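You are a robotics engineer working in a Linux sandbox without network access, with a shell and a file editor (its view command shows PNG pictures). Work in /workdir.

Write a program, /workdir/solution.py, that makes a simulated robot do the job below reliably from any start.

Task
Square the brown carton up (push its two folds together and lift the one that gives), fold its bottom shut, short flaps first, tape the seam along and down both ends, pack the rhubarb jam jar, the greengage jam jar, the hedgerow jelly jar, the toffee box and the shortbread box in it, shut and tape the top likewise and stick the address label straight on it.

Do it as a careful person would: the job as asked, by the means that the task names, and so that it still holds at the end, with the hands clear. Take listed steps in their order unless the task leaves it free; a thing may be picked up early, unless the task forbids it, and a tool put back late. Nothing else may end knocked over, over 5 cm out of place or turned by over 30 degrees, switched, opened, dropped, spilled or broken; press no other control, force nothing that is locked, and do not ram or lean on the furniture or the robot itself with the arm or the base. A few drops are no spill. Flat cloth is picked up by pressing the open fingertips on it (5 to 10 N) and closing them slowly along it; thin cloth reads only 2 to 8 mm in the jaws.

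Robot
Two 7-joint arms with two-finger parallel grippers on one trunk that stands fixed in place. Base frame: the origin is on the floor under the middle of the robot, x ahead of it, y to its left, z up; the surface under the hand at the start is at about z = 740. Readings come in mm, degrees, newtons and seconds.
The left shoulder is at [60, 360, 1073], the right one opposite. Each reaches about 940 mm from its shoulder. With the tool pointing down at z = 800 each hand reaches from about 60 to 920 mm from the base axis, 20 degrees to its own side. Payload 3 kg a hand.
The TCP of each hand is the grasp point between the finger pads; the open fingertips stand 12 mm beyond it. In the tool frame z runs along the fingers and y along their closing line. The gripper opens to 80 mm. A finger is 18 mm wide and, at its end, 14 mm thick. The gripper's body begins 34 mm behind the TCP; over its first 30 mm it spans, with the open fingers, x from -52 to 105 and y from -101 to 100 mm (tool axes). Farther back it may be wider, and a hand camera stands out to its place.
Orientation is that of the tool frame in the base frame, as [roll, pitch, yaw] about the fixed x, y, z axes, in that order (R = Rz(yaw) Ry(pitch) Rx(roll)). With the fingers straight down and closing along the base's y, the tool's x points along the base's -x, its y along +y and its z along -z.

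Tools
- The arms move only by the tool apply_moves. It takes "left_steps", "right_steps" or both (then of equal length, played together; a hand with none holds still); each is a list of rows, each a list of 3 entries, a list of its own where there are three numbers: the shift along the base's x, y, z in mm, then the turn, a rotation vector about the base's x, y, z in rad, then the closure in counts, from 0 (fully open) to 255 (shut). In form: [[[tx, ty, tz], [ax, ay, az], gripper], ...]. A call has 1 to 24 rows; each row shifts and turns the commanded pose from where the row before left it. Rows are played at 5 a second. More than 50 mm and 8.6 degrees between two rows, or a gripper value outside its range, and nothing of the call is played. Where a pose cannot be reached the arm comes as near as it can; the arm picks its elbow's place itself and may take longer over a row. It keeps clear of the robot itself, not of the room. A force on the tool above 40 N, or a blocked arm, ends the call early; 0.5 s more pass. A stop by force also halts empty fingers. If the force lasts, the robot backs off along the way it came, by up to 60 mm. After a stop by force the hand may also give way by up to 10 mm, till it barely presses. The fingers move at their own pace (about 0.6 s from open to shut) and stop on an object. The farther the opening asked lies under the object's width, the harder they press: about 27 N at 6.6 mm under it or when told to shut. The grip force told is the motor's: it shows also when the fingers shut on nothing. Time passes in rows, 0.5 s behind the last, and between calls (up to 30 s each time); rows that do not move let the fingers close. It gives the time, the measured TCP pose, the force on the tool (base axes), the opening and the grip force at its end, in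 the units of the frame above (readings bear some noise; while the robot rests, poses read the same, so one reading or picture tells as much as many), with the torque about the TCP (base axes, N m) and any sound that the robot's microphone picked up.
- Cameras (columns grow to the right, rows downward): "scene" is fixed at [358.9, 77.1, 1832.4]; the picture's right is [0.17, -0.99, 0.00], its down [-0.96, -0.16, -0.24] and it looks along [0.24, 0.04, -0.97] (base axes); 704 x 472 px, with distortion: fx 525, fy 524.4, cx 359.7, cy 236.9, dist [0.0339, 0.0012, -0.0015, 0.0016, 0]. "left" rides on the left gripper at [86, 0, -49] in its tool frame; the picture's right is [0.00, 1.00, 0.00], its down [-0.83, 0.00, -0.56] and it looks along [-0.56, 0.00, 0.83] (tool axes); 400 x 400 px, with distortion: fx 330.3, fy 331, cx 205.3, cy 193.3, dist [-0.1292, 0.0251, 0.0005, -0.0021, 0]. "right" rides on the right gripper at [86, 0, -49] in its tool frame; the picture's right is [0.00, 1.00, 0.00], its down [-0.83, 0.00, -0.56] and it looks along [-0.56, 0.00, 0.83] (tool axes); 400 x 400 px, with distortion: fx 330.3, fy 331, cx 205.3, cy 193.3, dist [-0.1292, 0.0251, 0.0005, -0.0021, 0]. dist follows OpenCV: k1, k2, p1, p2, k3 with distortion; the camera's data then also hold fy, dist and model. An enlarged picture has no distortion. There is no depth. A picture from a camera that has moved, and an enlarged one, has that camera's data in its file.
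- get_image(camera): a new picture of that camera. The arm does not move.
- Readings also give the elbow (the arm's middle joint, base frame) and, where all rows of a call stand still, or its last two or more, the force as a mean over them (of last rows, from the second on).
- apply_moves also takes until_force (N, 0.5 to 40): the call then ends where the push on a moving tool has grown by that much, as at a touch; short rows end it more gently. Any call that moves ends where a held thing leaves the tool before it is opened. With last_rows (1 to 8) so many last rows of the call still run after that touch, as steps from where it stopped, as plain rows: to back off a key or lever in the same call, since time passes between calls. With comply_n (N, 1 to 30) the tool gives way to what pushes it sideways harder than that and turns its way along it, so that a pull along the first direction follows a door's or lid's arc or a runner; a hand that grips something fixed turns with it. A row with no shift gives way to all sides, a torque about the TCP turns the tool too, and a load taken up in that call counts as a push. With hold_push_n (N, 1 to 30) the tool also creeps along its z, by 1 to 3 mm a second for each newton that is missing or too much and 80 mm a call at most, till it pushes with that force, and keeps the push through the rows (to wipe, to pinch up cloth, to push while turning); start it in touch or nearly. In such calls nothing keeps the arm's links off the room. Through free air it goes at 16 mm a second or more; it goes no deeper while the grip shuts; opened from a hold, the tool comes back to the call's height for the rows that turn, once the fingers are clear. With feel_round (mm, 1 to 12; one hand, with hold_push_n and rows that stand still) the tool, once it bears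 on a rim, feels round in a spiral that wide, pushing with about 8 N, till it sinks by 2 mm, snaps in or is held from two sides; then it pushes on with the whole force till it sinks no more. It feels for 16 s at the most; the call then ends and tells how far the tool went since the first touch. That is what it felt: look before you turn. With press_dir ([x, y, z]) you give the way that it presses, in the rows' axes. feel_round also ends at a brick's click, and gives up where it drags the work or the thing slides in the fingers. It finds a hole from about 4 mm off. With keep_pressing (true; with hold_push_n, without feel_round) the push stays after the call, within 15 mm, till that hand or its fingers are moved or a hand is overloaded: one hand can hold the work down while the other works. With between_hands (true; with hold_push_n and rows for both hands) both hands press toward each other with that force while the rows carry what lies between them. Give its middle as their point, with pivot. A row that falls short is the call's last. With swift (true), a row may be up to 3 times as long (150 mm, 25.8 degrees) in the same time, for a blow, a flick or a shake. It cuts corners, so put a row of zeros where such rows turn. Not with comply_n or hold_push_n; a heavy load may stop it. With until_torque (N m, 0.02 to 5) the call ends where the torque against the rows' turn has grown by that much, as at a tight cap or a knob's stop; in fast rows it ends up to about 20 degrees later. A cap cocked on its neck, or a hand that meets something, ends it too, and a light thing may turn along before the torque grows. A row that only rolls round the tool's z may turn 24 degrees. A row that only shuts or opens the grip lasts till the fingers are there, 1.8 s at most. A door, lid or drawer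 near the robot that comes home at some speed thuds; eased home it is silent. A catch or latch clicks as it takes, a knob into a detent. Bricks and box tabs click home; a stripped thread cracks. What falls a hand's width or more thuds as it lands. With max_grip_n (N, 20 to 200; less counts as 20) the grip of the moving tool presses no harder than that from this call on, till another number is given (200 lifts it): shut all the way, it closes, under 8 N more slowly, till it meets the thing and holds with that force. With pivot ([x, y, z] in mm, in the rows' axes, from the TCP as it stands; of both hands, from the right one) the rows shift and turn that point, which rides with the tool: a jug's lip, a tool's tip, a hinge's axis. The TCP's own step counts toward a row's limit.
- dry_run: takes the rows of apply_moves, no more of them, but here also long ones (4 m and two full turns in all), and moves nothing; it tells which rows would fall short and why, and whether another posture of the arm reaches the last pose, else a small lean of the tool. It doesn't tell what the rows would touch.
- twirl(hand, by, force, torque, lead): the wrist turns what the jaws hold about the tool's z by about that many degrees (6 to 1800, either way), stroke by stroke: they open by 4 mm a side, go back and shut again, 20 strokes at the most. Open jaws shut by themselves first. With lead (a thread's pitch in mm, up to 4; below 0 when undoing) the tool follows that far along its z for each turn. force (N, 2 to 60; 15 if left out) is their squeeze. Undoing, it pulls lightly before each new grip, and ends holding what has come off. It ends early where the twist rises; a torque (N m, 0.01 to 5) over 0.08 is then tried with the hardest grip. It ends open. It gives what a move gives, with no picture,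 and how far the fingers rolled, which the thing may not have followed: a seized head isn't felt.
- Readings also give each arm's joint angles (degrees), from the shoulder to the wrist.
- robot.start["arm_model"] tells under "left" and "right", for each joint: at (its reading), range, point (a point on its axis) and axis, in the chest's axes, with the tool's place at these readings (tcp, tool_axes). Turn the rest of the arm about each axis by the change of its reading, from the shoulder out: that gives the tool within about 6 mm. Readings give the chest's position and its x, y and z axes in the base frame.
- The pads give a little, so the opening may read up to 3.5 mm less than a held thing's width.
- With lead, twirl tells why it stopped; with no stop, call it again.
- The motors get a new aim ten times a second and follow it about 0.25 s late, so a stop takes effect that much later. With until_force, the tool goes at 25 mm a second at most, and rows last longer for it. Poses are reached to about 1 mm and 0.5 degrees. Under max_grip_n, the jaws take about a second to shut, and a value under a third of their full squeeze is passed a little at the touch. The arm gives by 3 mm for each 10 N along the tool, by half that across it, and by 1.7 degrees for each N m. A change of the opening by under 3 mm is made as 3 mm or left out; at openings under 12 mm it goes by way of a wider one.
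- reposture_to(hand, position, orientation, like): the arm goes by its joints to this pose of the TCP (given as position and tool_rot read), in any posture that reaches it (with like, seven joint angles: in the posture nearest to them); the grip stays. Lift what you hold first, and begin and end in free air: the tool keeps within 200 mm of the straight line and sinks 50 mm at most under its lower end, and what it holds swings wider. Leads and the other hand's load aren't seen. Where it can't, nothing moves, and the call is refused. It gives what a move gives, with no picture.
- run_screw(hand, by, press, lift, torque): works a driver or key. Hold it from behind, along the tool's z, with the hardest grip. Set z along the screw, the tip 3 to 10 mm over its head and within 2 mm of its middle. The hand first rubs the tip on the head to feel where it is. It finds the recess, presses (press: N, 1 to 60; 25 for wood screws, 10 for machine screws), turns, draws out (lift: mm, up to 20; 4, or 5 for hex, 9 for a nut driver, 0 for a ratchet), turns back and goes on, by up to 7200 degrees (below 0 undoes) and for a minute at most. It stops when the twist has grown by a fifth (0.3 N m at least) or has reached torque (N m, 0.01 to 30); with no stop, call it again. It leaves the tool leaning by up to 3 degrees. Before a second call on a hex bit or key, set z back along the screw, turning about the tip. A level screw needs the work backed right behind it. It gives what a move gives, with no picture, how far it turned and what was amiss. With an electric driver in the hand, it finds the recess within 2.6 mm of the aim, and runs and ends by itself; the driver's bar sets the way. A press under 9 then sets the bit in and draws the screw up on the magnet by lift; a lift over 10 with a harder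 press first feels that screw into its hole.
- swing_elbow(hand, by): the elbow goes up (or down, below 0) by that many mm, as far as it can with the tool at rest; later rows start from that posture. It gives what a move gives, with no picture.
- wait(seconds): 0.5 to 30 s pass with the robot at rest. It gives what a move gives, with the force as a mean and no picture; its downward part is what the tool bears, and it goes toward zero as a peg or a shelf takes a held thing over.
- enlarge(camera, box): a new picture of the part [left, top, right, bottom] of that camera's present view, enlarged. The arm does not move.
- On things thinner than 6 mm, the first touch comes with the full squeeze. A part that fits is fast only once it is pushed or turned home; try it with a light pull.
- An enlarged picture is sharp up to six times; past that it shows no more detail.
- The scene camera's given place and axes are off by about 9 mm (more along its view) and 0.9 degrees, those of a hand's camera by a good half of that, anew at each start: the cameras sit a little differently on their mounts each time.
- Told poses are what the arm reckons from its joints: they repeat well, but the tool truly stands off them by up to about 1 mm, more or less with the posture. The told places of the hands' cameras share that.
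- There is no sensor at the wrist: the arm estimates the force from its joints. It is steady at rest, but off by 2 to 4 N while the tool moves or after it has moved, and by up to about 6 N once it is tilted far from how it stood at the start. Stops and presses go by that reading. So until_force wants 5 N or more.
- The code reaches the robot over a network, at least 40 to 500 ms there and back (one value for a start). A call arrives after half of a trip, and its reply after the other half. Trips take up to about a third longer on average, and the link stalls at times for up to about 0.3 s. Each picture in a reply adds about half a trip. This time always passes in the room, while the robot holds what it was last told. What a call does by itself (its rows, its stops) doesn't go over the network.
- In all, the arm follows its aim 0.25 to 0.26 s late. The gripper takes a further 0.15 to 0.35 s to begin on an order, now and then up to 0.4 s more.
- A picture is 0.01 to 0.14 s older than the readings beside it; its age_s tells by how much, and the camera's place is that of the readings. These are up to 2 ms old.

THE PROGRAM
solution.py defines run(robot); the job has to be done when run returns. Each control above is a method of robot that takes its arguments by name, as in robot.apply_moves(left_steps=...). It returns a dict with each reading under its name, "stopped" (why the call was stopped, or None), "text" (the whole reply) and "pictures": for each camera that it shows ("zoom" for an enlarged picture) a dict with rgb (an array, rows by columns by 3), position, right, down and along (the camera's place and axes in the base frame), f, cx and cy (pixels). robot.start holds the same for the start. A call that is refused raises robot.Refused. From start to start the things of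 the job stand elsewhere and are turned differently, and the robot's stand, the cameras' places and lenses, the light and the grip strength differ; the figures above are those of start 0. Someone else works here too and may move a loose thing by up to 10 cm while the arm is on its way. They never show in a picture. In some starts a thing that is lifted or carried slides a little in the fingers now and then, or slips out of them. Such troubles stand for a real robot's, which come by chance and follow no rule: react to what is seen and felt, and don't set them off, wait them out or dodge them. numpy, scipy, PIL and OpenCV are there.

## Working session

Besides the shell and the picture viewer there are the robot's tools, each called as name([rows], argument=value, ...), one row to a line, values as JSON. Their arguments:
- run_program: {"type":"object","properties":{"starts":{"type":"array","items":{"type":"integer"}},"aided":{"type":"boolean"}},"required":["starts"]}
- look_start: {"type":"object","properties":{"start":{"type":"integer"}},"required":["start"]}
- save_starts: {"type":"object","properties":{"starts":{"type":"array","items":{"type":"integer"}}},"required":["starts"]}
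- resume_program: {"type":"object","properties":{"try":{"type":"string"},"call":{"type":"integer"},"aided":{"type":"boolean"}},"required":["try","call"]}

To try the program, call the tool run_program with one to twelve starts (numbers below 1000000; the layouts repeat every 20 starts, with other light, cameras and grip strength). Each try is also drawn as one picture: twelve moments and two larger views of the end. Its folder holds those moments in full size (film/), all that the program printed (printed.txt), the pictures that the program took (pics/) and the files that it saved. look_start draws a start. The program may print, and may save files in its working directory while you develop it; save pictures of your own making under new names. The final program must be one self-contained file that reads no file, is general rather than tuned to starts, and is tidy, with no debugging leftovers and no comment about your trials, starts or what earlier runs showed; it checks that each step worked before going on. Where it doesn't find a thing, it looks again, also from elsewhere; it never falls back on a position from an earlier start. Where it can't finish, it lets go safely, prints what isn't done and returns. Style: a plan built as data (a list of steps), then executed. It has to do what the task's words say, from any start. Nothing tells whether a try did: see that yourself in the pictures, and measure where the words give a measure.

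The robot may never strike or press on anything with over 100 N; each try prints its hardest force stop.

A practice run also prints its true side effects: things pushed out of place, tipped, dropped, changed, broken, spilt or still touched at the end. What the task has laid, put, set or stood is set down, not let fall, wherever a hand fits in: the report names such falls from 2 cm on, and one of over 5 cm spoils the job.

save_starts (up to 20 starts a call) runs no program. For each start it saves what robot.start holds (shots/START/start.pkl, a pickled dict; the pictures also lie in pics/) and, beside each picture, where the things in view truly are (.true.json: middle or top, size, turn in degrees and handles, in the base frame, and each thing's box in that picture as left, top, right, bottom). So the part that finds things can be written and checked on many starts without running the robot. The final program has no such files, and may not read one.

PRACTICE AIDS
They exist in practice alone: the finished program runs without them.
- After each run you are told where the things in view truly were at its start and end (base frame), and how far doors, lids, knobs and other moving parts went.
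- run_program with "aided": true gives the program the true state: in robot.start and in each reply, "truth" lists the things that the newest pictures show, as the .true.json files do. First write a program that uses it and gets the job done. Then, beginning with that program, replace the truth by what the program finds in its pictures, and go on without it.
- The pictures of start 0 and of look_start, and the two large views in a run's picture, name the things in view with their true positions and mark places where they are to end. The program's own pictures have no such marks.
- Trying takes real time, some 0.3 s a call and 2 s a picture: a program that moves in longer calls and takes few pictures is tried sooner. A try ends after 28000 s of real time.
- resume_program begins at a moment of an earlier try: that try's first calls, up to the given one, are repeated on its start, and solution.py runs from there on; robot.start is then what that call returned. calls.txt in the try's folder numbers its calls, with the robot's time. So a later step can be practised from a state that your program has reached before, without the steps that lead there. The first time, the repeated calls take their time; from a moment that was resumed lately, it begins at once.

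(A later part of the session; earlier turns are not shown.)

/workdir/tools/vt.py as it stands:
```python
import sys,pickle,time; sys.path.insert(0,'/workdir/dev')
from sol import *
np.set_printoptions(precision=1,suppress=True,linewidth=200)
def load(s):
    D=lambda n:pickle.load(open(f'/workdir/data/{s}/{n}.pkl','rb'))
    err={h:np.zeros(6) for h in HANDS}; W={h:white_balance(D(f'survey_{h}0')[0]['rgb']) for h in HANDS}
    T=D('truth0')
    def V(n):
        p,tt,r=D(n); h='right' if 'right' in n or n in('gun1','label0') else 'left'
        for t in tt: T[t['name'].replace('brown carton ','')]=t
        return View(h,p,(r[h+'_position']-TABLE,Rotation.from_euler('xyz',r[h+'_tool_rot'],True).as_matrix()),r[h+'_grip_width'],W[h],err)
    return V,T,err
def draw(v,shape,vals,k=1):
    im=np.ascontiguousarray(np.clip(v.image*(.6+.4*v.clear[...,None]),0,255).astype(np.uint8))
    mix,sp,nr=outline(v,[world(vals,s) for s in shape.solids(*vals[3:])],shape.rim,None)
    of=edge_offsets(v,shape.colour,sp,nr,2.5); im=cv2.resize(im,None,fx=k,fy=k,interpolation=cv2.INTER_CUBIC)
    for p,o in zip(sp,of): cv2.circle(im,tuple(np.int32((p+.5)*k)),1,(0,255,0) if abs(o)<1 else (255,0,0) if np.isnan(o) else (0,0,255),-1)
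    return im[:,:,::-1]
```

```bash
cd /workdir; cat src/70_tape.py src/80_plan.py
```

```text
# ------------------------------------------------------------------ tape and label

GRIP = np.array([-28.0, -16, 29])           # where the gun is held, right behind the roll, in its frame as it lies
HANDLE, ROLLER_RADIUS = 22, 12.5
LEVER = np.array([171.0, -34, 0])           # from the grip to the roller
LABEL_OFFSET = -38                          # the label goes on the middle of the right flap
SHUT_FLAPS = (90, 90, 90, 90)
TAILS = {BOTTOM_UP: 54, UPRIGHT: 47}        # how far the tape runs down each end

# The right arm's joints, elbow out, for pointing ahead at the feeder and over the carton.
PEELING, LAYING = [-80, 45, 60, 145, -135, 35, -10], [-10, 40, 60, 120, -100, 55, 28]


def off_the_feeder(job, place):
    """The nearest place for the gun at which the wide hand that takes it clears the label's feeder."""
    feeder = world(job.label, border(60, 60, FEEDER, 10) + 26 * X)
    places = [place + [0, shift, 0] for shift in span(0, 90, 5)]
    return next((one for one in places if clearance(at(one, Pose(GRIP, down(), OPEN)), feeder) > 12), place)


def grip_handle(job, height):
    """Close the right hand on the gun's handle, this much higher than for carrying it."""
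    arms, grasp = job.arms, Pose(GRIP + height * Z, down(), OPEN)
    behind = moved(grasp, -9 * X)
    try:
        arms.drive("right", [raised(behind, 75)], job.gun)
        arms.drive("right", [behind], job.gun, until_force=20)
        arms.drive("right", [opened(grasp, HANDLE + 10)], job.gun, step=3)
        require(abs(arms.grip("right", SHUT) - HANDLE) < 3, "the gun's handle is not between the fingers")
    except Trouble:
        release_gun(job)
        raise
    if job.gun_home is None:
        job.gun_home = job.gun.copy()
    return at(job.gun, grasp)


def release_gun(job):
    """Open the right hand, draw it back from the roll and lift it."""
    hand = opened(job.arms.aim["right"], OPEN)
    clear = moved(hand, 6 * hand.R[:, 0])
    job.arms.drive("right", [hand, clear, raised(clear, 180)], step=20)


def slide_gun(job, place):
    """Draw the gun over the table by the upper edge of its handle, with the hand above the feeder."""
    if apart(place, job.gun) > 1:
        grip_handle(job, 17)
        job.arms.drive("right", [Pose(GRIP + 17 * Z, down(), SHUT)], place, step=10)
        release_gun(job)
        job.gun = place.copy()


def take_gun(job):
    """Find the gun and close the right hand on its handle."""
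    for _ in range(4):
        last = job.gun
        job.arms.travel(220, last, right=Pose(GRIP + 150 * Z, down(), OPEN))
        job.gun = pinpoint(job, "right", "tape gun", tape_gun(), last)[0]
        if near(job.gun, last, 20, 12):
            break
    slide_gun(job, off_the_feeder(job, job.gun))
    job.held = Held("right", grip_handle(job, 0), job.gun)


def gun_axes(lean):
    """The upright gun: nose down at lean 0, nose ahead at 90, the roll on the far or upper side."""
    return np.column_stack([[sin(lean), 0, -cos(lean)], [cos(lean), 0, sin(lean)], -Y])


def carry_gun(job, path):
    job.arms.drive("right", path, step=30, sweep=6, rest=2)
    if job.arms.measured("right").opening < HANDLE - 6:
        raise Slipped("the gun has slipped out")


def droop(view):
    """How far the held gun's nose has sunk in the fingers, from where its handle's edges would meet in the picture."""
    rows = np.arange(40, 280, 2)
    count, labels = cv2.connectedComponents(np.uint8(view.mask("red")[rows]))
    require(count > 1, "the gun's handle is not in sight")
    handle = labels == np.bincount(labels[labels > 0]).argmax()
    widths = CANVAS - handle[:, ::-1].argmax(1) - handle.argmax(1)
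    slope, width = theilslopes(widths, rows - MIDDLE)[:2]
    return 90 - CAMERA_SLOPE - np.degrees(np.arctan2(width, -slope * view.focal))


class Roller:
    """Guides the held gun's roller over the carton.

    A point is x, z (from the top), the way that the face there looks (0 far, 90 up, 180 near) and
    the gun's lean, then the force to press with or the gap to leave.
    """

    def __init__(self, job, top):
        self.arms, self.carton, self.top = job.arms, job.carton, top
        self.lever, self.grip = LEVER.copy(), down()

    def allow_for_droop(self, limit):
        angle = droop(self.arms.look("right"))
        require(abs(angle) < limit, "the gun has turned in the fingers")
        self.grip = turn(Y, -angle) @ down()

    def pose(self, x, z, facing, lean, press=0, gap=0):
        """The hand's pose for a point, set deeper by what arm and grip give under the force."""
        normal, gun = np.array([cos(facing), 0, sin(facing)]), gun_axes(lean)
        sideways = np.cross(gun[:, 2], unit(gun @ self.lever))
        give = 0.45 * normal + 1.05 * sideways * (sideways @ normal)
        roller = [x, 0, self.top + z] + normal * (ROLLER_RADIUS + gap) - press * give
        return at(self.carton, Pose(roller - gun @ self.lever, gun @ self.grip, SHUT))

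    def roll(self, *points, step=4, sweep=3):
        """Go through the points; returns what was heard on the way."""
        self.arms.sounds.clear()
        self.arms.drive("right", [self.pose(*point) for point in points], step=step, sweep=sweep, rest=2)
        return "".join(self.arms.sounds)

    def feel(self, x, z, facing, lean):
        """Step toward a face till the roller lags behind its aim, and learn from that where it sits in the grip."""
        normal, lags = np.array([cos(facing), 0, sin(facing)]), []
        for gap in span(6, -18, 3):
            self.roll((x, z, facing, lean, 0, gap))
            hand = self.arms.measured("right")
            height = (local(self.carton, hand.p + hand.R @ self.grip.T @ self.lever) - [x, 0, self.top + z]) @ normal
            lags.append(height - gap)
            if lags[-1] - min(lags) > 2:
                self.lever -= (height - ROLLER_RADIUS + 1) * (normal @ gun_axes(lean))
                return
        raise Trouble("the roller does not meet the carton where it should")


def start_tape(roller, tail, press):
    """Press the tape's end on the far wall and roll it up the wall, over the edge and onto the seam."""
    roller.feel(OUTER_L, -tail, 0, 3)
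    heard = roller.roll((OUTER_L, -tail, 0, 3, press), (OUTER_L, 26 - tail, 0, 3, press + 1))
    require("rip" in heard, "the tape does not take on the far end")
    roller.roll((OUTER_L, -8, 0, 3, press + 2), step=6)
    roller.roll((OUTER_L, -6, 0, 3, 0, 1), *((OUTER_L, 0, facing, 0, 0, 2 + facing / 45) for facing in (0, 30, 60, 90)),
                (108, 0, 90, 0, 0, 6))
    roller.feel(108, 0, 90, 0)
    require("rip" in roller.roll((108, 0, 90, 0, 10), (40, 0, 90, 0, 10), step=5), "the tape does not unroll")


def follow_seam(roller):
    """Roll on along the seam, lean the gun back at its end, and round the near edge without pressing on it."""
    heard = roller.roll((-30, 0, 90, 8, 10), (-109, 0, 90, 22, 10), step=8)
    require("rip" in heard, "the tape does not unroll along the seam")
    roller.roll((-106, 0, 90, 42, 8), (-106, 0, 90, 62, 7.5), step=8)
    roller.roll((-114, 0, 90, 65, 7), (-115, 0, 115, 68, 4), (-117, -2, 140, 70, 1), (-OUTER_L, -4, 160, 72, 0, 1),
                (-OUTER_L, -6, 180, 75, 0, 1.5), (-OUTER_L, -12, 180, 75, 0, 6))


def end_tape(roller, tail):
    """Roll the tape down the near wall, tip the gun till its blade cuts, and take the gun off."""
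    roller.feel(-OUTER_L, -12, 180, 75)
    for start, press in ((-12, 11), (-6, 14), (-6, 17)):
        if "rip" in roller.roll((-OUTER_L, start, 180, 75, press), (-OUTER_L, -tail, 180, 72, press + 1), step=5):
            break
    cut = False
    for lean in (42, 36, 30):
        heard = roller.roll((-OUTER_L, -tail, 180, lean, 7), step=6, sweep=2)
        cut |= "snap" in heard
        if cut and not heard.endswith("rip"):
            break
    require(cut, "the blade does not cut the tape")
    roller.roll((-OUTER_L, -tail, 180, lean, 0, 35), step=6)
    roller.roll((-OUTER_L, -20, 180, 45, 0, 45), (-OUTER_L, 90, 180, 45, 0, 45), step=10)


def tape_seam(job, attempt, hinge):
    """Tape the far end, the seam and the near end, while the left hand holds the carton wherever the gun is not."""
    arms, top, tail = job.arms, hinge + CARD / 2, TAILS[hinge]
    if not job.anchor:
        locate_carton(job, standing_carton(hinge, SHUT_FLAPS))
        arms.travel(hinge + 130, job.carton, left=astride(hinge + 85), right=Pose(np.array([0, -300, 330.0]), down(70), OPEN))
    hold_shut(job, hinge, 4)
    expect_flaps(job, hinge, SHUT_FLAPS, "the flaps are not shut", hands=["right"])
    take_gun(job)
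    carton, roller = job.carton, Roller(job, top)
    lifted = opened(moved(arms.aim["right"], 100 * Z), SHUT)
    carry_gun(job, [lifted, Pose(raised(lifted, 280).p + 30 * Y, gun_axes(90) @ down(), SHUT),
                    at(carton, Pose(np.array([160, -225, top + 200]), gun_axes(20) @ down(), SHUT)),
                    roller.pose(OUTER_L, 40, 0, 3, gap=18), roller.pose(OUTER_L, -tail, 0, 3, gap=12)])
    roller.allow_for_droop(6 + 2 * attempt)
    start_tape(roller, tail, 11 + attempt)

    edge, job.anchor = flap_pose(Y, HALF_W, hinge, 90, 18, 50), None
    arms.drive("left", [astride(top + 18), moved(astride(top + 48), 60 * Y),
                        Pose(np.array([-40, 140, top + 70]), down(-90), OPEN), moved(edge, 30 * Z), moved(edge, 3 * Z)],
               carton, step=20)
    arms.drive("left", [moved(edge, -7 * Z)], carton, step=3, rest=2)
    follow_seam(roller)

    arms.drive("left", [moved(edge, 35 * Z), astride(top + 40, 70, 70), astride(top + 4, 70, 70)], carton, step=20)
    arms.drive("left", [astride(top - 10, 70, 70)], carton, step=3, rest=2)
    end_tape(roller, tail)
    arms.drive("left", [astride(top + 50, 70, 70), Pose(np.array([0, 260, top + 160]), down(-45), OPEN)], carton, step=20)


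def withdraw_gun(job):
    """Take the gun away from the carton; the left hand makes way unless it has to keep the flaps shut."""
    arms, hand = job.arms, job.arms.aim["right"]
    if apart(hand.p, job.held.pose.p) > 60:
        hand = moved(hand, [25 * np.sign(hand.p[0] - job.carton[0]), 0, 10])
        arms.drive("right", [hand], step=8)
    if not job.anchor:
        arms.travel(300, left=aside("left"))
    hand = raised(hand, 240 - (hand.R @ down() @ LEVER)[2])
    beside_it = [max(hand.p[0], job.carton[0] - 60), min(hand.p[1], job.carton[1] - 230), hand.p[2]]
    arms.drive("right", [hand, hand._replace(p=np.array(beside_it))], step=20)


def put_gun_back(job, attempt, hinge):
    """Lay the gun down where it was taken from."""
    arms, place = job.arms, off_the_feeder(job, job.gun_home)
    rest = at(place, Pose(GRIP, down(), SHUT))
    if job.held:
        way = [at(job.carton, Pose(np.array([-60, -230, hinge + 190.0]), gun_axes(90) @ down(), SHUT)), raised(rest, 210)]
    else:
        take_gun(job)
        way = [raised(opened(arms.aim["right"], SHUT), 130), raised(rest, 130)]
    carry_gun(job, way + [moved(rest, 35 * Z)])
    arms.set_down("right", moved(rest, Z))
    job.gun, job.held = place, None
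    release_gun(job)
    slide_gun(job, job.gun_home)
    job.gun = pinpoint(job, "right", "tape gun", tape_gun(), job.gun_home)[0]
    require(near(job.gun, job.gun_home, 25, 15), "the gun does not lie in its place")
    job.gun_home = None


def tape_contrast(job, top, end, slope):
    """How much the seam differs from the card beside it, from the carton's middle to one end and down that end."""
    job.arms.travel(top + 120, job.carton, left=camera_pose([end * OUTER_L, 0, top], 90 + 90 * end, slope, 220))
    view = job.arms.look("left")
    line = np.vstack([lattice(end * span(0, 110, 10), [0], [top]), lattice([end * OUTER_L], [0], top - span(10, 40, 5))])
    stripes = world(job.carton, line + lattice([0], [-8, 8, -45, 45], [0])[:, None])
    logs = np.log(pick(view.image, view.project(stripes)) + 4)
    return np.linalg.norm(logs[:2].mean(0) - logs[2:].mean(0), axis=1)


def check_tape(job, attempt, hinge):
    """With both hands off, the flaps have to stay shut, and tape has to show along the seam and down both ends."""
    expect_flaps(job, hinge, SHUT_FLAPS, "the tape does not hold the flaps shut", 12)
    job.arms.reposture("right", aside("right"))
    for end in (-1, 1):
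        require(any(np.sum(tape_contrast(job, hinge + CARD / 2, end, slope) < 0.07) < 2 for slope in (36, 26)),
                "the tape does not run the whole way")


def label_pose(x, z, pitch, opening):
    """The right hand pointing ahead and down by the pitch, one finger over the other."""
    return Pose(np.array([x, 0, z], float), turn(Y, pitch - 90) @ down(90), opening)


def peel_label(job, attempt):
    """Take the label by its free end and peel it off the feeder."""
    arms = job.arms
    for _ in range(3):
        last = job.label
        arms.travel(280, left=aside("left"), right=camera_pose(world(last, FEEDER * Z), 90, 11, 240))
        view = arms.look("right")
        guess = search([view], label_feeder(), around(last, 120, 4), span(-30, 30, 3))[0]
        job.label, quality = fit([view], address_label(FEEDER), guess, [15, 15, 6], (5, 2.5))
        if near(job.label, last, 25, 20):
            break
    require(quality[0] > 0.6, "the label is not on its feeder")
    arms.reposture("right", at(job.label, label_pose(0, 240, 50, 50)), PEELING)
    arms.drive("right", [label_pose(x, z, 50, 50) for x, z in ((-20, 180), (-72, 130), (-72, 89), (-45, 89))],
               job.label, step=12, rest=2)
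    arms.drive("right", [label_pose(-37, 111, 50, 50)], job.label, step=5, rest=1)
    arms.grip("right", SHUT, max_grip_n=20)
    arms.drive("right", [label_pose(-20, 159, 50, SHUT), label_pose(-10, 229, 50, SHUT)], job.label, step=8, rest=1)
    stuck = world(job.label, lattice(span(0, 45, 15), span(-30, 30, 15), [FEEDER]))
    require(share([arms.look("right")], "dark", stuck)[0] > 0.4, "the label has stayed on its feeder")


def lay_label(job, attempt):
    """Lower the hanging label lengthwise on the right flap till it lies flat, and let go."""
    arms, flap, top = job.arms, beside(job.carton, LABEL_OFFSET), UPRIGHT + CARD / 2
    arms.drive("right", [moved(raised(arms.aim["right"], 290), 20 * X)])
    arms.reposture("right", at(flap, label_pose(-27, 290, 40, SHUT)), LAYING)
    arms.drive("right", [label_pose(-27, top + 80, 40, SHUT)], flap, step=20, rest=2)
    arms.drive("right", [label_pose(x, top + z, pitch, SHUT) for x, z, pitch in ((-27, 68, 40), (-40, 48, 45), (-47, 30, 50))],
               flap, step=4, rest=1)
    arms.grip("right", 12)
    arms.drive("right", [label_pose(-70, top + 30, 50, 12)], flap, step=3, rest=1)
    arms.drive("right", [label_pose(-90, top + 90, 50, 12)], flap, step=10)


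def press_label(job, attempt):
    """Press the label down at both ends and in the middle."""
    arms, flap = job.arms, beside(job.carton, LABEL_OFFSET)
    for x in (38, 0, -38):
        press = Pose(np.array([x, 0, UPRIGHT + CARD / 2 + 9]), turn(X, 10) @ down(90), 8)
        arms.drive("right", [moved(press, 25 * Z)], flap, step=20)
        arms.drive("right", [press], flap, step=5, rest=3)
        arms.drive("right", [moved(press, 25 * Z)], flap, step=10)


def check_label(job, attempt):
    """The label has to show on the flap, in line with the carton."""
    arms, aimed, top = job.arms, beside(job.carton, LABEL_OFFSET), UPRIGHT + CARD / 2
    arms.travel(260, right=camera_pose(world(aimed, top * Z), 90, 20 - 8 * attempt, 260))
    view = arms.look("right")
    guess = search([view], address_label(top), around(aimed, 40, 3))[0]
    place, quality = fit([view], address_label(top), guess, [15, 15, 6], (5, 2.5))
    require(quality[0] > 0.5 and near(place, aimed, 25, 6), "the label is not straight on the carton")
# ------------------------------------------------------------------ the plan

def clear_hands(job, attempt=0):
    """Lift both hands away from the work."""
    job.arms.travel(330, **{hand: aside(hand) for hand in HANDS})


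# tries: how often a step may fail; back: how many steps before it the work is then taken up again.
Step = namedtuple("Step", "name action tries arguments back", defaults=(3, (), 0))
PLAN = [Step("survey the table", survey),
        Step("calibrate the cameras", calibrate),
        Step("find the things", find_things),
        Step("tell the goods apart", name_goods),
        Step("clear the work spot", make_room, 10),
        Step("slide the carton to the work spot", slide_carton),
        Step("square the carton up", square_up, 6),
        Step("stand it bottom up", stand_bottom_up),
        Step("fold the short bottom flaps", fold_short_bottom_flaps),
        Step("swing the seam into line", swing_carton),
        Step("fold the long bottom flaps", fold_long_bottom_flaps),
        Step("tape the bottom", tape_seam, 6, [BOTTOM_UP]),
        Step("put the tape gun back", put_gun_back, 6, [BOTTOM_UP]),
        Step("check the bottom tape", check_tape, 3, [BOTTOM_UP], 2),
        Step("turn the carton upright", turn_upright),
        Step("spread the top flaps", spread_flaps),
        *(Step(f"pack the {good.name}", pack, 8, [good]) for good in GOODS),
        Step("fold the short top flaps", fold_short_top_flaps),
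        Step("fold the long top flaps", fold_long_top_flaps),
        Step("tape the top", tape_seam, 6, [UPRIGHT]),
        Step("put the tape gun back", put_gun_back, 6, [UPRIGHT]),
        Step("check the top tape", check_tape, 3, [UPRIGHT], 2),
        Step("peel the label off", peel_label),
        Step("lay the label on", lay_label),
        Step("press the label down", press_label),
        Step("check the label", check_label, 2),
        Step("clear the hands", clear_hands)]


def free_hand(job, trouble):
    """After trouble, put a held thing back where it was taken, or note where it has fallen."""
    arms, (hand, pose, place) = job.arms, job.held
    if isinstance(trouble, Slipped) or arms.measured(hand).opening < 10:
        place[:2] += (arms.aim[hand].p - pose.p)[:2]
        job.held = None
    elif hand == "right":
        withdraw_gun(job)
    arms.drive(hand, [raised(arms.aim[hand], 330)], step=30)
    arms.reposture(hand, raised(pose, 300))
    if job.held:
        arms.drive(hand, [opened(moved(pose, 40 * Z), SHUT)], step=30)
        arms.set_down(hand, moved(pose, Z))
        job.held = None
    arms.grip(hand, pose.opening)
    arms.drive(hand, [raised(arms.aim[hand], 200)], step=20)


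def perform(job, step, attempt):
    """Try a step once; returns whether it worked."""
    try:
        step.action(job, attempt, *step.arguments)
        return True
    except Trouble as trouble:
        print(f"{step.name}: {trouble}")
        for _ in range(3):
            if job.held:
                with contextlib.suppress(Trouble):
                    free_hand(job, trouble)
        return False


def give_up(job, steps):
    """Set down what is still held, lift the hands away and tell which steps are left."""
    with contextlib.suppress(Trouble):
        if job.held:
            hand, here = job.held.hand, job.arms.aim[job.held.hand]
            job.arms.set_down(hand, moved(here, (job.held.pose.p - here.p) * Z))
            job.arms.grip(hand, job.held.pose.opening)
        clear_hands(job)
    print("Not done: " + "; ".join(step.name for step in steps))


def run(robot):
    job, index, failures = Job(robot), 0, [0] * len(PLAN)
    while index < len(PLAN):
        step = PLAN[index]
        if perform(job, step, failures[index]):
            index += 1
            continue
        failures[index] += 1
        if failures[index] == step.tries or job.held:
            return give_up(job, PLAN[index:])
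        index -= step.back
    print("The carton is packed, taped and labelled.")
```

```bash
cd /workdir; cat src/9_dev.py; cat tools/build.py; ls tools runs | head -150
```

```text
import pickle, os, sys, traceback, copy, time
np.set_printoptions(precision=1, suppress=True, linewidth=200)
OPT = dict(a.split('=') for a in DEV_ARGS if '=' in a)
LOG = open('log.txt', 'w', buffering=1)
def log(*a): LOG.write(" ".join(map(str, a)) + "\n")
def f0(v): return ','.join(f'{x:.0f}' for x in v)
class Spy:
    def __init__(s, robot, n):
        s._r = robot; s.n = n; s.start = robot.start; s.Refused = robot.Refused; s.T = {}; s.seen = {}; s.note(robot.start); s.step = ''
    def note(s, r):
        s.now = {t['name'].replace('brown carton ', ''): t for t in r.get('truth') or []}
        for k, t in s.now.items():
            if 'centre' in t and 'now' not in t and k != 'brown carton' and k in s.T and min(r.get(h + '_grasp_force', 0) * -1 for h in HANDS) > -8 and np.linalg.norm(np.subtract(t['centre'], s.T[k]['centre'])) > 6: log('   moved', k, f0(s.T[k]['centre']), '->', f0(t['centre']), 't%.0f' % t['tilt'], 'seen', s.seen[k])
        s.T.update(s.now)
        for k in s.now: s.seen[k] = s.n
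    def state(s):
        ab = {'back': 'B', 'front': 'F', 'left': 'L', 'right': 'R', 'bottom': 'b', 'top': 't', 'flap': '', 'wall': 'w'}
        c = s.now.get('brown carton')
        return (f"({f0(c['centre'])} y{c['yaw']:.1f} t{c['tilt']:.0f}) " if c else '') + ' '.join(f"{''.join(ab.get(w, w) for w in n.split())}{v['now']:.0f}" for n, v in sorted(s.now.items()) if 'now' in v and abs(v['now']) > 2)
    def __getattr__(s, name):
        def call(**kw):
            s.n += 1
            try: r = getattr(s._r, name)(**kw)
            except s._r.Refused as e:
                log(s.n, name, 'REFUSED', e); raise
            s.note(r)
            if 'left_position' in r and name != 'get_image':
                fr = [f for f in traceback.extract_stack()[:-1] if f.name not in ('call', 'play', 'move', 'drive', 'both', 'grip', 'travel', 'reposture', 'wait', 'roll')][-1]
                o = f'{s.n} {fr.name}:{fr.lineno} {name[:4]}'
                for h in HANDS:
                    if h + '_steps' in kw or kw.get('hand') == h:
                        o += f" |{h[0]} {f0(r[h + '_position'] - TABLE)} F{f0(r[h + '_ft_force'])} w{r[h + '_grip_width']:.0f}{('g%.0f' % r[h + '_grasp_force']) if r[h + '_grasp_force'] > 8 else ''} q{f0(r[h + '_joint angles'])}"
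                        if r[h + '_grasp_force'] > 8:
                            R = Rotation.from_euler('xyz', r[h + '_tool_rot'], True).as_matrix()
                            for k, t in ((k, t) for k, t in s.now.items() if 'centre' in t):
                                d = (np.array(t['centre']) - r[h + '_position']) @ R
                                if 'now' not in t and k != 'brown carton' and np.linalg.norm(d) < 62: o += f" <{k[:4]} {f0(d)} t{t['tilt']:.0f}>"
                log(o, s.state(), [l for l in r['text'].splitlines() if not l.startswith(('left_', 'right_', 'chest', 'truth', 'clock', 'pictures', 'stopped', 'left joints', 'right joints'))] or '', r['stopped'] or '')
            return r
        return call
_look = Arms.look
def look(self, hand):
    v = _look(self, hand); spy = self.robot; os.makedirs('views', exist_ok=True)
    pickle.dump((hand, self.reading['pictures'][hand], tuple(self.measured(hand)), self.gains[hand], dict(self.mount_error), dict(spy.T), dict(spy.seen), spy.step), open(f'views/{spy.n:03d}.pkl', 'wb'))
    return v
Arms.look = look
_fit = fit
def fit(views, shape, guess, *a, **k):
    v, q = _fit(views, shape, guess, *a, **k); log('   fit', shape.colour, np.array(guess), '->', v, (q * 100).round().astype(int)); return v, q
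_droop = droop
def droop(v):
    a = _droop(v); log('   droop %.1f' % a); return a
_loc = locate_carton
def locate_carton(job, *shapes, hands=HANDS, proper=None, complaint='the carton is not as it should be'):
    extras = shapes[0].extras
    def spy():
        if not proper: return True
        def prof(f, e, a):
            if e == 'return' and f.f_code.co_name == 'proper': log('   flaps', extras, np.array(f.f_locals['changes']))
        sys.setprofile(prof)
        try: return proper()
        finally: sys.setprofile(None)
    return _loc(job, *shapes, hands=hands, proper=spy, complaint=complaint)
_tc = tape_contrast
def tape_contrast(*a):
    c = _tc(*a); log('   tape', a[2:], (c * 100).round().astype(int)); return c
_perform, _Job, _run = perform, Job, run
def perform(job, step, attempt):
    spy = job.arms.robot; i = [s.name + str(s.arguments) for s in ALL].index(step.name + str(step.arguments))
    if i >= int(OPT.get('until', 99)): raise StopIteration
    state = {k: v for k, v in job.__dict__.items() if k not in ('arms', 'views')}
    state['anchor'] = job.anchor and tuple(job.anchor); state['held'] = job.held and (job.held[0], tuple(job.held[1]), job.held[2])
    if not os.path.exists(f'state{i}.pkl'): pickle.dump((spy.n, state, dict(aim={h: tuple(p) for h, p in job.arms.aim.items()}, gains=job.arms.gains, mount_error=job.arms.mount_error)), open(f'state{i}.pkl', 'wb'))
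    spy.step = i; log(f'== {i} {step.name} @{spy.n} t={job.arms.reading["clock"]:.0f}', 'AGAIN' if attempt else '')
    ok = _perform(job, step, attempt)
    log('   est', job.carton, 'goods', {k[:4]: (v[:2] - spy.T[k]['centre'][:2]).round().tolist() for k, v in job.goods.items() if k in spy.T})
    return ok
ALL = list(PLAN)
def Job(robot):
    first, n = 0, 0
    if 'from' in OPT:
        src, first = OPT['from'].split(':'); first = int(first)
        n, state, armstate = pickle.load(open(f'/workdir/runs/{src}/state{first}.pkl', 'rb'))
    job = _Job(Spy(robot, n))
    if 'from' in OPT:
        job.__dict__.update(state); job.packing = first > 15; aim = armstate.pop('aim'); job.arms.__dict__.update(armstate); job.arms.aim = {h: Pose(*p) for h, p in aim.items()}
        job.anchor = job.anchor and Pose(*job.anchor); job.held = job.held and Held(job.held[0], Pose(*job.held[1]), job.held[2])
    PLAN[:] = [s._replace(tries=min(s.tries, int(OPT.get('tries', 99)))) if s.tries <= 3 else s for s in ALL[first:]]
    return job
_print = print
def print(s): log('!!', s); _print(s[:110])
def run(robot):
    try: _run(robot)
    except StopIteration: _print('stopped')
    except Exception: _print(traceback.format_exc()[-600:])
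import sys,glob
parts=sorted(glob.glob('/workdir/src/[1-8]*.py'))
s=''.join(open(p).read() for p in parts)
open('/workdir/dev/sol.py','w').write(s)
if len(sys.argv)>1:
    exp=[a[4:] for a in sys.argv if a.startswith('exp=')]
    if exp: s=''.join(open(p).read() for p in parts[:-1])+open(exp[0]).read()+'\n'+open(parts[-1]).read()
    if sys.argv[1]=='final': open('/workdir/solution.py','w').write(s)
    else: open('/workdir/solution.py','w').write(s+'\n\nDEV_ARGS='+repr(sys.argv[1:])+'\n'+open('/workdir/src/9_dev.py').read())
runs:
002_start1
003_start3
004_start3
005_start6
006_start2
008_start9
009_start3
010_start3
011_start3
012_start3
013_start3
014_start3
015_start3
016_start3
017_start3
018_start3
019_start3
020_start3
021_start3
022_start3
023_start3
024_start3
025_start3
026_start3
027_start3
028_start3
029_start3
030_start3
031_start3
032_start3
033_start3
034_start3
035_start3
036_start3
037_start3
038_start3
039_start3
040_start3
041_start3
042_start3
043_start3
044_start3
045_start3
046_start0
047_start0
048_start0
048_start1
048_start2
048_start3
048_start4
048_start5
048_start6
048_start7
048_start8
048_start9
049_start1
049_start10
049_start11
049_start12
049_start13
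049_start14
049_start15
049_start16
049_start17
049_start18
049_start19
050_start3
051_start3
052_start3
053_start3
054_start3
055_start3
056_start3
057_start0
057_start4
058_start0
058_start4
059_start0
059_start4
060_start5
061_start0
061_start1
061_start4
061_start5
062_start0
063_start45
063_start48
063_start57
063_start59
064_start45
065_start45
066_start45
067_start45
068_start0
069_start42
069_start49
069_start53
069_start57
070_start49
070_start53
071_start41
071_start43
071_start46
071_start47
071_start50
071_start51
071_start52
071_start54
072_start50
073_start50
074_start50
075_start43
075_start52
075_start55
075_start56
075_start58
075_start65
075_start68
075_start79
076_start68
077_start68
078_start60
078_start62
078_start63
078_start64
078_start70
078_start73
078_start77
078_start78

tools:
build.py
cat.py
drooptest.py
ed.py
flapset.py
groups.py
layouts.py
lg.sh
mock.py
montage.py
movetest.py
parktest.py
rv.py
sm.sh
smoke.py
vt.py
```

```bash
cd /workdir; cat tools/lg.sh tools/sm.sh tools/rv.py; grep -n "^==\|^!!\|moved" runs/078_start78/log.txt | tail -22; sed -n '/^== 26/,$p' runs/078_start78/log.txt | cut -c1-230 | head -50
```

```text
#!/bin/bash
# lg.sh RUN FROMSTEP [TOSTEP] [width]
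awk -v a="$2" -v b="${3:-99}" '/^== /{on=($2>=a && $2<=b)} on' /workdir/runs/$1*/log.txt | grep -v locate_carton | uniq | sed -E "$([ -z "$Q" ] && echo 's/ q[-0-9,]+//g;') s/ appl//; s/ [BLR]w(8[5-9]|9[0-5])//g; s/ [BFLR]b(89|90|91)//g; s/ goods .*//; s/fold_//; s/_flaps//; s/ +/ /g" | cut -c1-${4:-190}
#!/bin/bash
# summary of runs
for d in /workdir/runs/$1*; do echo "$(basename $d): $(tail -n 400 $d/log.txt | grep '^==' | tail -1)"; grep -E "^==|^!!|snap|thud|crack" $d/log.txt | awk '/^==/{s=$2;next} /^!!/{print "  ["s"]",substr($0,4,90);next} {match($0,/heard[^]]*/); h=substr($0,RSTART+7,RLENGTH-8); if(!(h=="snap" && $2~/tape_seam/)) print "  ["s"]",$1,$2,h}'; done
import sys,glob; sys.path.insert(0,'/workdir/tools')
from vt import *
def rview(run,n):
    d=glob.glob(f'/workdir/runs/{run}*')[0]
    hand,pic,tool,gains,err,T,seen,step=pickle.load(open(f'{d}/views/{int(n):03d}.pkl','rb'))
    return View(hand,pic,tool,tool[2],gains,err),T
def show(ims,cols=3,name='out'):
    while len(ims)%cols: ims.append(ims[0]*0)
    cv2.imwrite(f'/workdir/view/{name}.png',np.vstack([np.hstack(ims[i:i+cols]) for i in range(0,len(ims),cols)]))
def raw(v): return np.ascontiguousarray(np.clip(v.image,0,255).astype(np.uint8)[:,:,::-1])
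if __name__=='__main__': show([raw(rview(sys.argv[1],n)[0]) for n in sys.argv[2:]],min(3,len(sys.argv)-2))
581:!! press the label down: stopped in row 7 (right hand): the force on the tool passed its limit at 40 N (the readings are from after the stop)
583:== 28 press the label down @499 t=1301 AGAIN
584:   moved rhubarb jam jar 460,135,778 -> 453,134,778 t0 seen 499
585:   moved greengage jam jar 595,133,778 -> 587,136,778 t0 seen 499
586:   moved hedgerow jelly jar 528,135,774 -> 519,136,774 t0 seen 499
587:   moved shortbread box 580,79,775 -> 568,84,775 t0 seen 499
588:   moved address label 589,71,862 -> 616,72,873 t30 seen 499
590:   moved address label 616,72,873 -> 622,72,863 t0 seen 500
595:!! press the label down: stopped in row 6 (right hand): the force on the tool passed its limit at 43 N (the readings are from after the stop)
597:== 28 press the label down @504 t=1310 AGAIN
598:   moved rhubarb jam jar 446,135,778 -> 459,124,778 t0 seen 504
599:   moved greengage jam jar 580,135,778 -> 592,138,778 t0 seen 504
600:   moved hedgerow jelly jar 512,136,774 -> 525,132,774 t0 seen 504
601:   moved shortbread box 559,82,775 -> 577,83,775 t0 seen 504
602:   moved address label 588,71,862 -> 615,75,863 t0 seen 504
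605:!! press the label down: stopped in row 7 (right hand): the force on the tool passed its limit at 42 N (the readings are from after the stop)
607:   moved rhubarb jam jar 462,125,778 -> 434,131,778 t0 seen 506
608:   moved greengage jam jar 595,138,778 -> 568,128,778 t0 seen 506
609:   moved hedgerow jelly jar 528,133,774 -> 499,133,774 t0 seen 506
610:   moved shortbread box 580,84,775 -> 547,75,775 t0 seen 506
611:   moved address label 618,75,863 -> 554,70,845 t0 seen 506
613:!! Not done: press the label down; check the label; clear the hands
== 26 peel the label off @479 t=1246 
480 peel_label:1594 appl |l 451,401,369 F2,1,-1 w80 q-37,-33,27,141,15,69,-64 |r 616,-410,232 F0,-1,-0 w80 q-1,10,1,123,-30,52,-70 (545,191,792 y0.0 t90) Bt90 Ft90 Lt90 Lw88 Rt90  
   fit white [ 616.5 -419.1   -3. ] -> [ 615.4 -422.6   -0.7] [100]
482 peel_label:1601 repo |r 615,-423,240 F-2,-0,0 w80 q-90,25,74,135,-97,8,-20 (545,191,792 y0.0 t90) Bt90 Ft90 Lt90 Lw88 Rt90  
483 peel_label:1602 appl |r 571,-423,89 F-1,-2,-1 w50 q-84,50,63,136,-139,25,3 (545,191,792 y0.0 t90) Bt90 Ft90 Lt90 Lw88 Rt90  
   moved address label 616,-424,815 -> 617,-424,823 t0 seen 483
484 peel_label:1604 appl |r 578,-422,112 F-6,-2,0 w50 q-84,46,64,136,-134,23,1 (545,191,792 y0.0 t90) Bt90 Ft90 Lt90 Lw88 Rt90  
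485 peel_label:1605 appl |r 579,-422,112 F-3,-1,2 w0g31 q-83,46,64,136,-134,23,1 <addr 0,-25,44 t13> (545,191,792 y0.0 t90) Bt90 Ft90 Lt90 Lw88 Rt90  
486 peel_label:1606 appl |r 606,-422,230 F-1,-1,-2 w0g31 q-89,24,72,136,-102,7,-16 <addr 1,7,54 t59> (545,191,792 y0.0 t90) Bt90 Ft90 Lt90 Lw88 Rt90  
   est [546.8 109.6   0.9] goods {}
== 27 lay the label on @487 t=1272 
488 lay_label:1614 appl |r 626,-422,291 F-1,-1,0 w0g32 q-101,23,88,137,-73,10,-42 <addr 0,5,54 t58> (545,191,792 y0.0 t90) Bt90 Ft90 Lt90 Lw88 Rt90  
489 lay_label:1615 repo |r 520,72,290 F-0,-1,-2 w0g31 q-17,22,71,122,-90,51,19 <addr 0,8,54 t51> (545,191,792 y0.0 t90) Bb90 Bt90 Bw92 Ft90 Lb90 Lt90 Lw88 Rt90 Rw88  
490 lay_label:1616 appl |r 521,71,184 F-0,-2,-0 w0g32 q-5,34,58,122,-105,56,31 <addr 0,5,55 t47> (545,191,792 y0.0 t90) Bb90 Bt90 Bw92 Ft90 Lb90 Lt90 Lw88 Rt90 Rw88  
491 lay_label:1617 appl |r 502,71,135 F1,0,0 w0g32 q-5,40,57,121,-101,54,28 <addr 0,-28,43 t0> (544,190,792 y0.0 t90) Bb90 Bt90 Bw92 Fb90 Ft90 Lb90 Lt90 Lw88 Rt90  
492 lay_label:1619 appl |r 501,71,134 F-1,-0,-1 w12 q-5,40,57,122,-101,54,28 (542,190,792 y0.0 t90) Bb90 Bt90 Bw92 Fb90 Ft90 Lb90 Lt90 Lw88 Rt90  
   moved address label 550,71,858 -> 527,71,858 t14 seen 492
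493 lay_label:1620 appl |r 478,71,134 F-1,-1,-1 w12 q-5,38,58,124,-100,54,30 (542,190,792 y0.0 t90) Bb90 Bt90 Bw92 Fb90 Ft90 Lb90 Lt90 Lw88 Rt90  
   moved address label 527,71,858 -> 488,70,888 t51 seen 493
494 lay_label:1621 appl |r 457,70,195 F-1,-1,-1 w12 q-12,29,67,128,-91,53,26 (542,190,792 y0.0 t90) Bb90 Bt90 Bw92 Fb90 Ft90 Lb90 Lt90 Lw88 Rt90  
   est [546.8 109.6   0.9] goods {}
== 28 press the label down @494 t=1290 
   moved address label 488,70,888 -> 619,74,864 t0 seen 494
495 press_label:1629 appl |r 585,73,138 F1,-2,-0 w8 q-15,62,67,98,-59,56,-22 (546,190,792 y1.0 t90) Bb90 Bt90 Bw92 Fb90 Ft90 Lb90 Lt90 Rt90 Rw88  
496 press_label:1630 appl |r 585,74,119 F-1,-2,12 w7 q-14,63,65,98,-60,54,-21 (550,189,792 y2.0 t90) Bb90 Bt90 Bw92 Fb90 Ft90 Lb90 Lt90 Rt90 Rw88  
497 press_label:1631 appl |r 585,72,138 F-1,-1,3 w8 q-15,62,66,98,-58,56,-22 (550,189,792 y2.0 t90) Bb90 Bt90 Bw92 Fb90 Ft90 Lt90 Lw88 Rt90 Rw88  
   moved rhubarb jam jar 484,130,778 -> 458,135,778 t0 seen 497
   moved greengage jam jar 619,136,778 -> 593,133,778 t0 seen 497
   moved hedgerow jelly jar 552,134,774 -> 526,135,774 t0 seen 497
   moved shortbread box 607,82,775 -> 578,79,775 t0 seen 497
   moved address label 623,75,864 -> 588,71,862 t0 seen 497
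498 press_label:1629 appl |r 547,72,141 F-2,-3,6 w9 q-18,59,68,105,-60,54,-17 (528,190,792 y-2.0 t90) Bb90 Bt90 Bw92 Fb90 Ft90 Lt90 Lw88 Rt90 Rw88  
499 press_label:1630 appl |r 547,74,134 F1,-3,5 w8 q-17,59,67,106,-61,52,-17 (529,190,792 y-2.0 t90) Bb90 Bt90 Bw92 Fb90 Ft90 Lt90 Lw88 Rt90 Rw88 ['stops so far: 1, the hardest at 40 N'] stopped in row 7 (right hand): the force on
!! press the label down: stopped in row 7 (right hand): the force on the tool passed its limit at 40 N (the readings are from after the stop)
   est [546.8 109.6   0.9] goods {}
== 28 press the label down @499 t=1301 AGAIN
   moved rhubarb jam jar 460,135,778 -> 453,134,778 t0 seen 499
   moved greengage jam jar 595,133,778 -> 587,136,778 t0 seen 499
   moved hedgerow jelly jar 528,135,774 -> 519,136,774 t0 seen 499
   moved shortbread box 580,79,775 -> 568,84,775 t0 seen 499
   moved address label 589,71,862 -> 616,72,873 t30 seen 499
500 press_label:1629 appl |r 585,73,136 F0,-2,0 w9 q-15,62,66,98,-58,56,-23 (515,189,792 y2.0 t90) Bb90 Bt90 Bw92 Fb90 Ft90 Lb90 Lt90 Rt90 Rw88 ['stops so far: 1, the hardest at 40 N'] 
   moved address label 616,72,873 -> 622,72,863 t0 seen 500
501 press_label:1630 appl |r 587,73,119 F1,-2,16 w8 q-14,63,64,98,-60,54,-22 (514,189,792 y2.0 t90) Bb90 Bt90 Bw92 Fb90 Ft90 Lb90 Lt90 Rt90 Rw88 ['stops so far: 1, the hardest at 40 N'] 
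502 press_label:1631 appl |r 585,73,136 F0,-1,2 w8 q-15,62,66,98,-58,56,-22 (514,189,792 y2.0 t90) Bb90 Bt90 Bw92 Fb90 Ft90 Lb90 Lt90 Rt90 Rw88 ['stops so far: 1, the hardest at 40 N'] 
503 press_label:1629 appl |r 548,73,141 F4,-2,9 w6g16 q-18,59,68,105,-60,53,-17 <addr 5,-43,18 t1> (510,189,792 y1.0 t90) Bb90 Bt90 Bw92 Fb90 Ft90 Lb90 Lt90 Rt90 Rw88 ['stops so far: 1, the hardest at 40 N'] 
504 press_label:1630 appl |r 545,74,135 F3,-2,5 w8 q-17,58,66,106,-60,52,-16 (508,189,792 y0.0 t90) Bb90 Bt90 Bw92 Fb90 Ft90 Lb90 Lt90 Rt90 Rw88 ['stops so far: 2, the hardest at 43 N'] stopped in row 6 (right hand): the force on 
!! press the label down: stopped in row 6 (right hand): the force on the tool passed its limit at 43 N (the readings are from after the stop)
   est [546.8 109.6   0.9] goods {}
== 28 press the label down @504 t=1310 AGAIN
```

```bash
cd /workdir; ls runs/078_start78 runs/078_start78/views | tr '\n' ' '; cat runs/078_start78/printed.txt | tail -30; sed -n '/^== 26/,$p' runs/078_start73/log.txt | cut -c1-230 | head -50
```

```text
runs/078_start78: calls.txt film film.png log.txt pics printed.txt solution.py state0.pkl state1.pkl state10.pkl state11.pkl state12.pkl state13.pkl state14.pkl state15.pkl state16.pkl state17.pkl state18.pkl state19.pkl state2.pkl state20.pkl state21.pkl state22.pkl state23.pkl state24.pkl state25.pkl state26.pkl state27.pkl state28.pkl state3.pkl state4.pkl state5.pkl state6.pkl state7.pkl state8.pkl state9.pkl views  runs/078_start78/views: 002.pkl 003.pkl 005.pkl 006.pkl 010.pkl 012.pkl 015.pkl 018.pkl 020.pkl 023.pkl 027.pkl 029.pkl 031.pkl 033.pkl 035.pkl 037.pkl 046.pkl 048.pkl 058.pkl 060.pkl 069.pkl 073.pkl 076.pkl 083.pkl 086.pkl 108.pkl 111.pkl 124.pkl 127.pkl 136.pkl 139.pkl 149.pkl 152.pkl 164.pkl 167.pkl 169.pkl 182.pkl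 221.pkl 223.pkl 243.pkl 247.pkl 250.pkl 253.pkl 256.pkl 271.pkl 274.pkl 287.pkl 290.pkl 293.pkl 303.pkl 305.pkl 315.pkl 318.pkl 328.pkl 330.pkl 340.pkl 342.pkl 353.pkl 355.pkl 365.pkl 369.pkl 372.pkl 386.pkl 389.pkl 406.pkl 409.pkl 411.pkl 424.pkl 466.pkl 470.pkl 473.pkl 476.pkl 479.pkl 481.pkl 487.pkl put the tape gun back: stopped in row 8 (right hand): the held thing left the tool
pack the rhubarb jam jar: stopped in row 6 (left hand): the held thing left the tool
press the label down: stopped in row 7 (right hand): the force on the tool passed its limit at 40 N (the readi
press the label down: stopped in row 6 (right hand): the force on the tool passed its limit at 43 N (the readi
press the label down: stopped in row 7 (right hand): the force on the tool passed its limit at 42 N (the readi
Not done: press the label down; check the label; clear the hands
== 26 peel the label off @489 t=1282 
490 peel_label:1594 appl |l 449,399,370 F-1,1,2 w80 q-36,-33,26,142,16,69,-64 |r 520,-512,232 F-0,-2,1 w80 q-6,-4,-8,141,-35,43,-78 (504,180,792 y0.0 t90) Bt90 Ft90 Lt90 Lw89 Rt90 ['stops so far: 1, the hardest at 40 N'] 
   fit white [ 519.2 -527.1   -6. ] -> [ 519.1 -527.9   -1.1] [99]
492 peel_label:1601 repo |r 519,-528,240 F0,-1,-1 w80 q-125,63,92,149,-100,33,-51 (504,180,792 y0.0 t90) Bt90 Ft90 Lt90 Lw89 Rt90 ['stops so far: 1, the hardest at 40 N'] 
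493 peel_label:1602 appl |r 475,-528,89 F0,-1,-1 w50 q-122,73,67,149,-134,32,-40 (504,180,792 y0.0 t90) Bt90 Ft90 Lt90 Lw89 Rt90 ['stops so far: 1, the hardest at 40 N'] 
   moved address label 519,-527,815 -> 520,-527,824 t0 seen 493
494 peel_label:1604 appl |r 482,-528,112 F-4,-1,-0 w50 q-123,72,71,150,-129,32,-41 (504,180,792 y0.0 t90) Bt90 Ft90 Lt90 Lw89 Rt90 ['stops so far: 1, the hardest at 40 N'] 
495 peel_label:1605 appl |r 483,-528,111 F-1,-2,0 w0g21 q-123,72,71,149,-129,32,-41 <addr -2,-28,48 t5> (504,180,792 y0.0 t90) Bt90 Ft90 Lt90 Lw89 Rt90 ['stops so far: 1, the hardest at 40 N'] 
496 peel_label:1606 appl |r 509,-528,230 F-1,-2,-0 w0g21 q-127,64,90,151,-103,33,-49 <addr -2,8,60 t59> (504,180,792 y0.0 t90) Bt90 Ft90 Lt90 Lw89 Rt90 ['stops so far: 1, the hardest at 40 N'] 
   est [505.2  97.3   0.6] goods {}
== 27 lay the label on @497 t=1307 
498 lay_label:1614 appl |r 529,-528,291 F1,-2,-0 w0g21 q-127,63,100,148,-90,37,-55 <addr -2,6,61 t57> (504,180,792 y0.0 t90) Bt90 Ft90 Lt90 Lw89 Rt90 ['stops so far: 1, the hardest at 40 N'] 
499 lay_label:1615 repo |r 479,59,290 F0,-0,-2 w0g21 q-29,22,86,129,-91,56,23 <addr -1,9,61 t52> (504,180,792 y0.0 t90) Bb90 Bt90 Bw91 Ft90 Lt90 Lw89 Rt90 Rw89 ['stops so far: 1, the hardest at 40 N'] 
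500 lay_label:1616 appl |r 477,59,184 F-0,0,-0 w0g21 q-12,33,67,129,-106,61,34 <addr -0,2,62 t44> (504,180,792 y0.0 t90) Bb90 Bt90 Bw91 Ft90 Lb90 Lt90 Lw89 Rt90 ['stops so far: 1, the hardest at 40 N'] 
501 lay_label:1617 appl |r 458,59,137 F3,-0,3 w0g21 q-10,39,64,128,-102,58,32 <addr -1,-29,48 t2> (500,180,792 y0.0 t90) Bb90 Bt90 Bw91 Ft90 Lb90 Lt90 Lw89 Rt90 ['stops so far: 1, the hardest at 40 N'] 
502 lay_label:1619 appl |r 458,59,136 F1,1,-1 w12 q-10,39,64,128,-102,58,32 (500,181,792 y0.0 t90) Bb90 Bt90 Bw91 Ft90 Lb90 Lt90 Lw89 Rt90 ['stops so far: 1, the hardest at 40 N'] 
   moved address label 510,60,857 -> 507,60,845 t0 seen 502
503 lay_label:1620 appl |r 435,59,135 F-0,-0,-0 w12 q-10,38,66,131,-101,58,34 (500,181,792 y0.0 t90) Bb90 Bt90 Bw91 Ft90 Lb90 Lt90 Lw89 Rt90 ['stops so far: 1, the hardest at 40 N'] 
504 lay_label:1621 appl |r 415,58,195 F0,-1,-0 w12 q-19,29,77,134,-91,57,30 (500,181,792 y0.0 t90) Bb90 Bt90 Bw91 Ft90 Lb90 Lt90 Lw89 Rt90 ['stops so far: 1, the hardest at 40 N'] 
   est [505.2  97.3   0.6] goods {}
== 28 press the label down @504 t=1326 
505 press_label:1629 appl |r 542,61,140 F-1,-2,-0 w9 q-21,62,71,108,-63,56,-16 (500,181,792 y0.0 t90) Bb90 Bt90 Bw91 Ft90 Lt90 Rb90 Rt90 Rw89 ['stops so far: 1, the hardest at 40 N'] 
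506 press_label:1630 appl |r 542,60,119 F-1,-4,10 w9 q-20,63,69,107,-65,54,-16 (500,181,792 y0.0 t90) Bb90 Bt90 Bw91 Ft90 Lt90 Rb90 Rt90 Rw89 ['stops so far: 1, the hardest at 40 N'] 
507 press_label:1631 appl |r 542,60,139 F-0,-2,-1 w9 q-21,61,70,108,-63,55,-16 (500,181,792 y0.0 t90) Bb90 Bt90 Bw91 Ft90 Lt90 Rb90 Rt90 Rw89 ['stops so far: 1, the hardest at 40 N'] 
508 press_label:1629 appl |r 505,60,139 F1,-1,0 w9 q-23,60,72,114,-65,54,-12 (500,181,792 y0.0 t90) Bb90 Bt90 Bw91 Ft90 Lt90 Lw89 Rt90 Rw89 ['stops so far: 1, the hardest at 40 N'] 
509 press_label:1630 appl |r 505,60,119 F-2,-4,10 w9 q-22,60,70,114,-66,52,-11 (500,181,792 y0.0 t90) Bb90 Bt90 Bw91 Ft90 Lt90 Rb90 Rt90 Rw89 ['stops so far: 1, the hardest at 40 N'] 
510 press_label:1631 appl |r 504,60,139 F-0,-2,-1 w9 q-23,59,72,114,-64,53,-12 (500,181,792 y0.0 t90) Bb90 Bt90 Bw91 Ft90 Lt90 Lw89 Rt90 Rw89 ['stops so far: 1, the hardest at 40 N'] 
511 press_label:1629 appl |r 466,59,140 F0,-2,-1 w9 q-25,57,73,120,-66,51,-7 (500,181,792 y0.0 t90) Bb90 Bt90 Bw91 Ft90 Lb90 Lt90 Lw89 Rt90 ['stops so far: 1, the hardest at 40 N'] 
512 press_label:1630 appl |r 466,59,119 F-0,-4,10 w9 q-23,58,70,120,-67,50,-7 (500,181,792 y0.0 t90) Bb90 Bt90 Bw91 Ft90 Lb90 Lt90 Lw89 Rt90 ['stops so far: 1, the hardest at 40 N'] 
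513 press_label:1631 appl |r 466,60,139 F1,-1,0 w9 q-25,58,73,120,-66,52,-7 (500,181,792 y0.0 t90) Bb90 Bt90 Bw91 Ft90 Lb90 Lt90 Lw89 Rt90 ['stops so far: 1, the hardest at 40 N'] 
   est [505.2  97.3   0.6] goods {}
== 29 check the label @513 t=1342 
514 check_label:1637 appl |r 504,42,280 F1,-2,-0 w80 q-14,46,78,98,-50,89,-17 (500,181,792 y0.0 t90) Bb90 Bt90 Bw91 Ft90 Lt90 Lw89 Rt90 Rw89 ['stops so far: 1, the hardest at 40 N'] 
   fit white [507.1  57.8   0. ] -> [507.5  60.    0.4] [100]
   est [505.2  97.3   0.6] goods {}
== 30 clear the hands @515 t=1344 
516 clear_hands:1646 appl |l 449,399,370 F-1,1,2 w80 q-36,-33,26,142,16,69,-64 |r 449,-399,370 F0,-0,-0 w80 q-108,67,124,138,-50,94,-7 (500,181,792 y0.0 t90) Bt90 Ft90 Lt90 Lw89 Rt90 ['stops so far: 1, the hardest at 40 N'] 
   est [505.2  97.3   0.6] goods {}
!! The carton is packed, taped and labelled.
```

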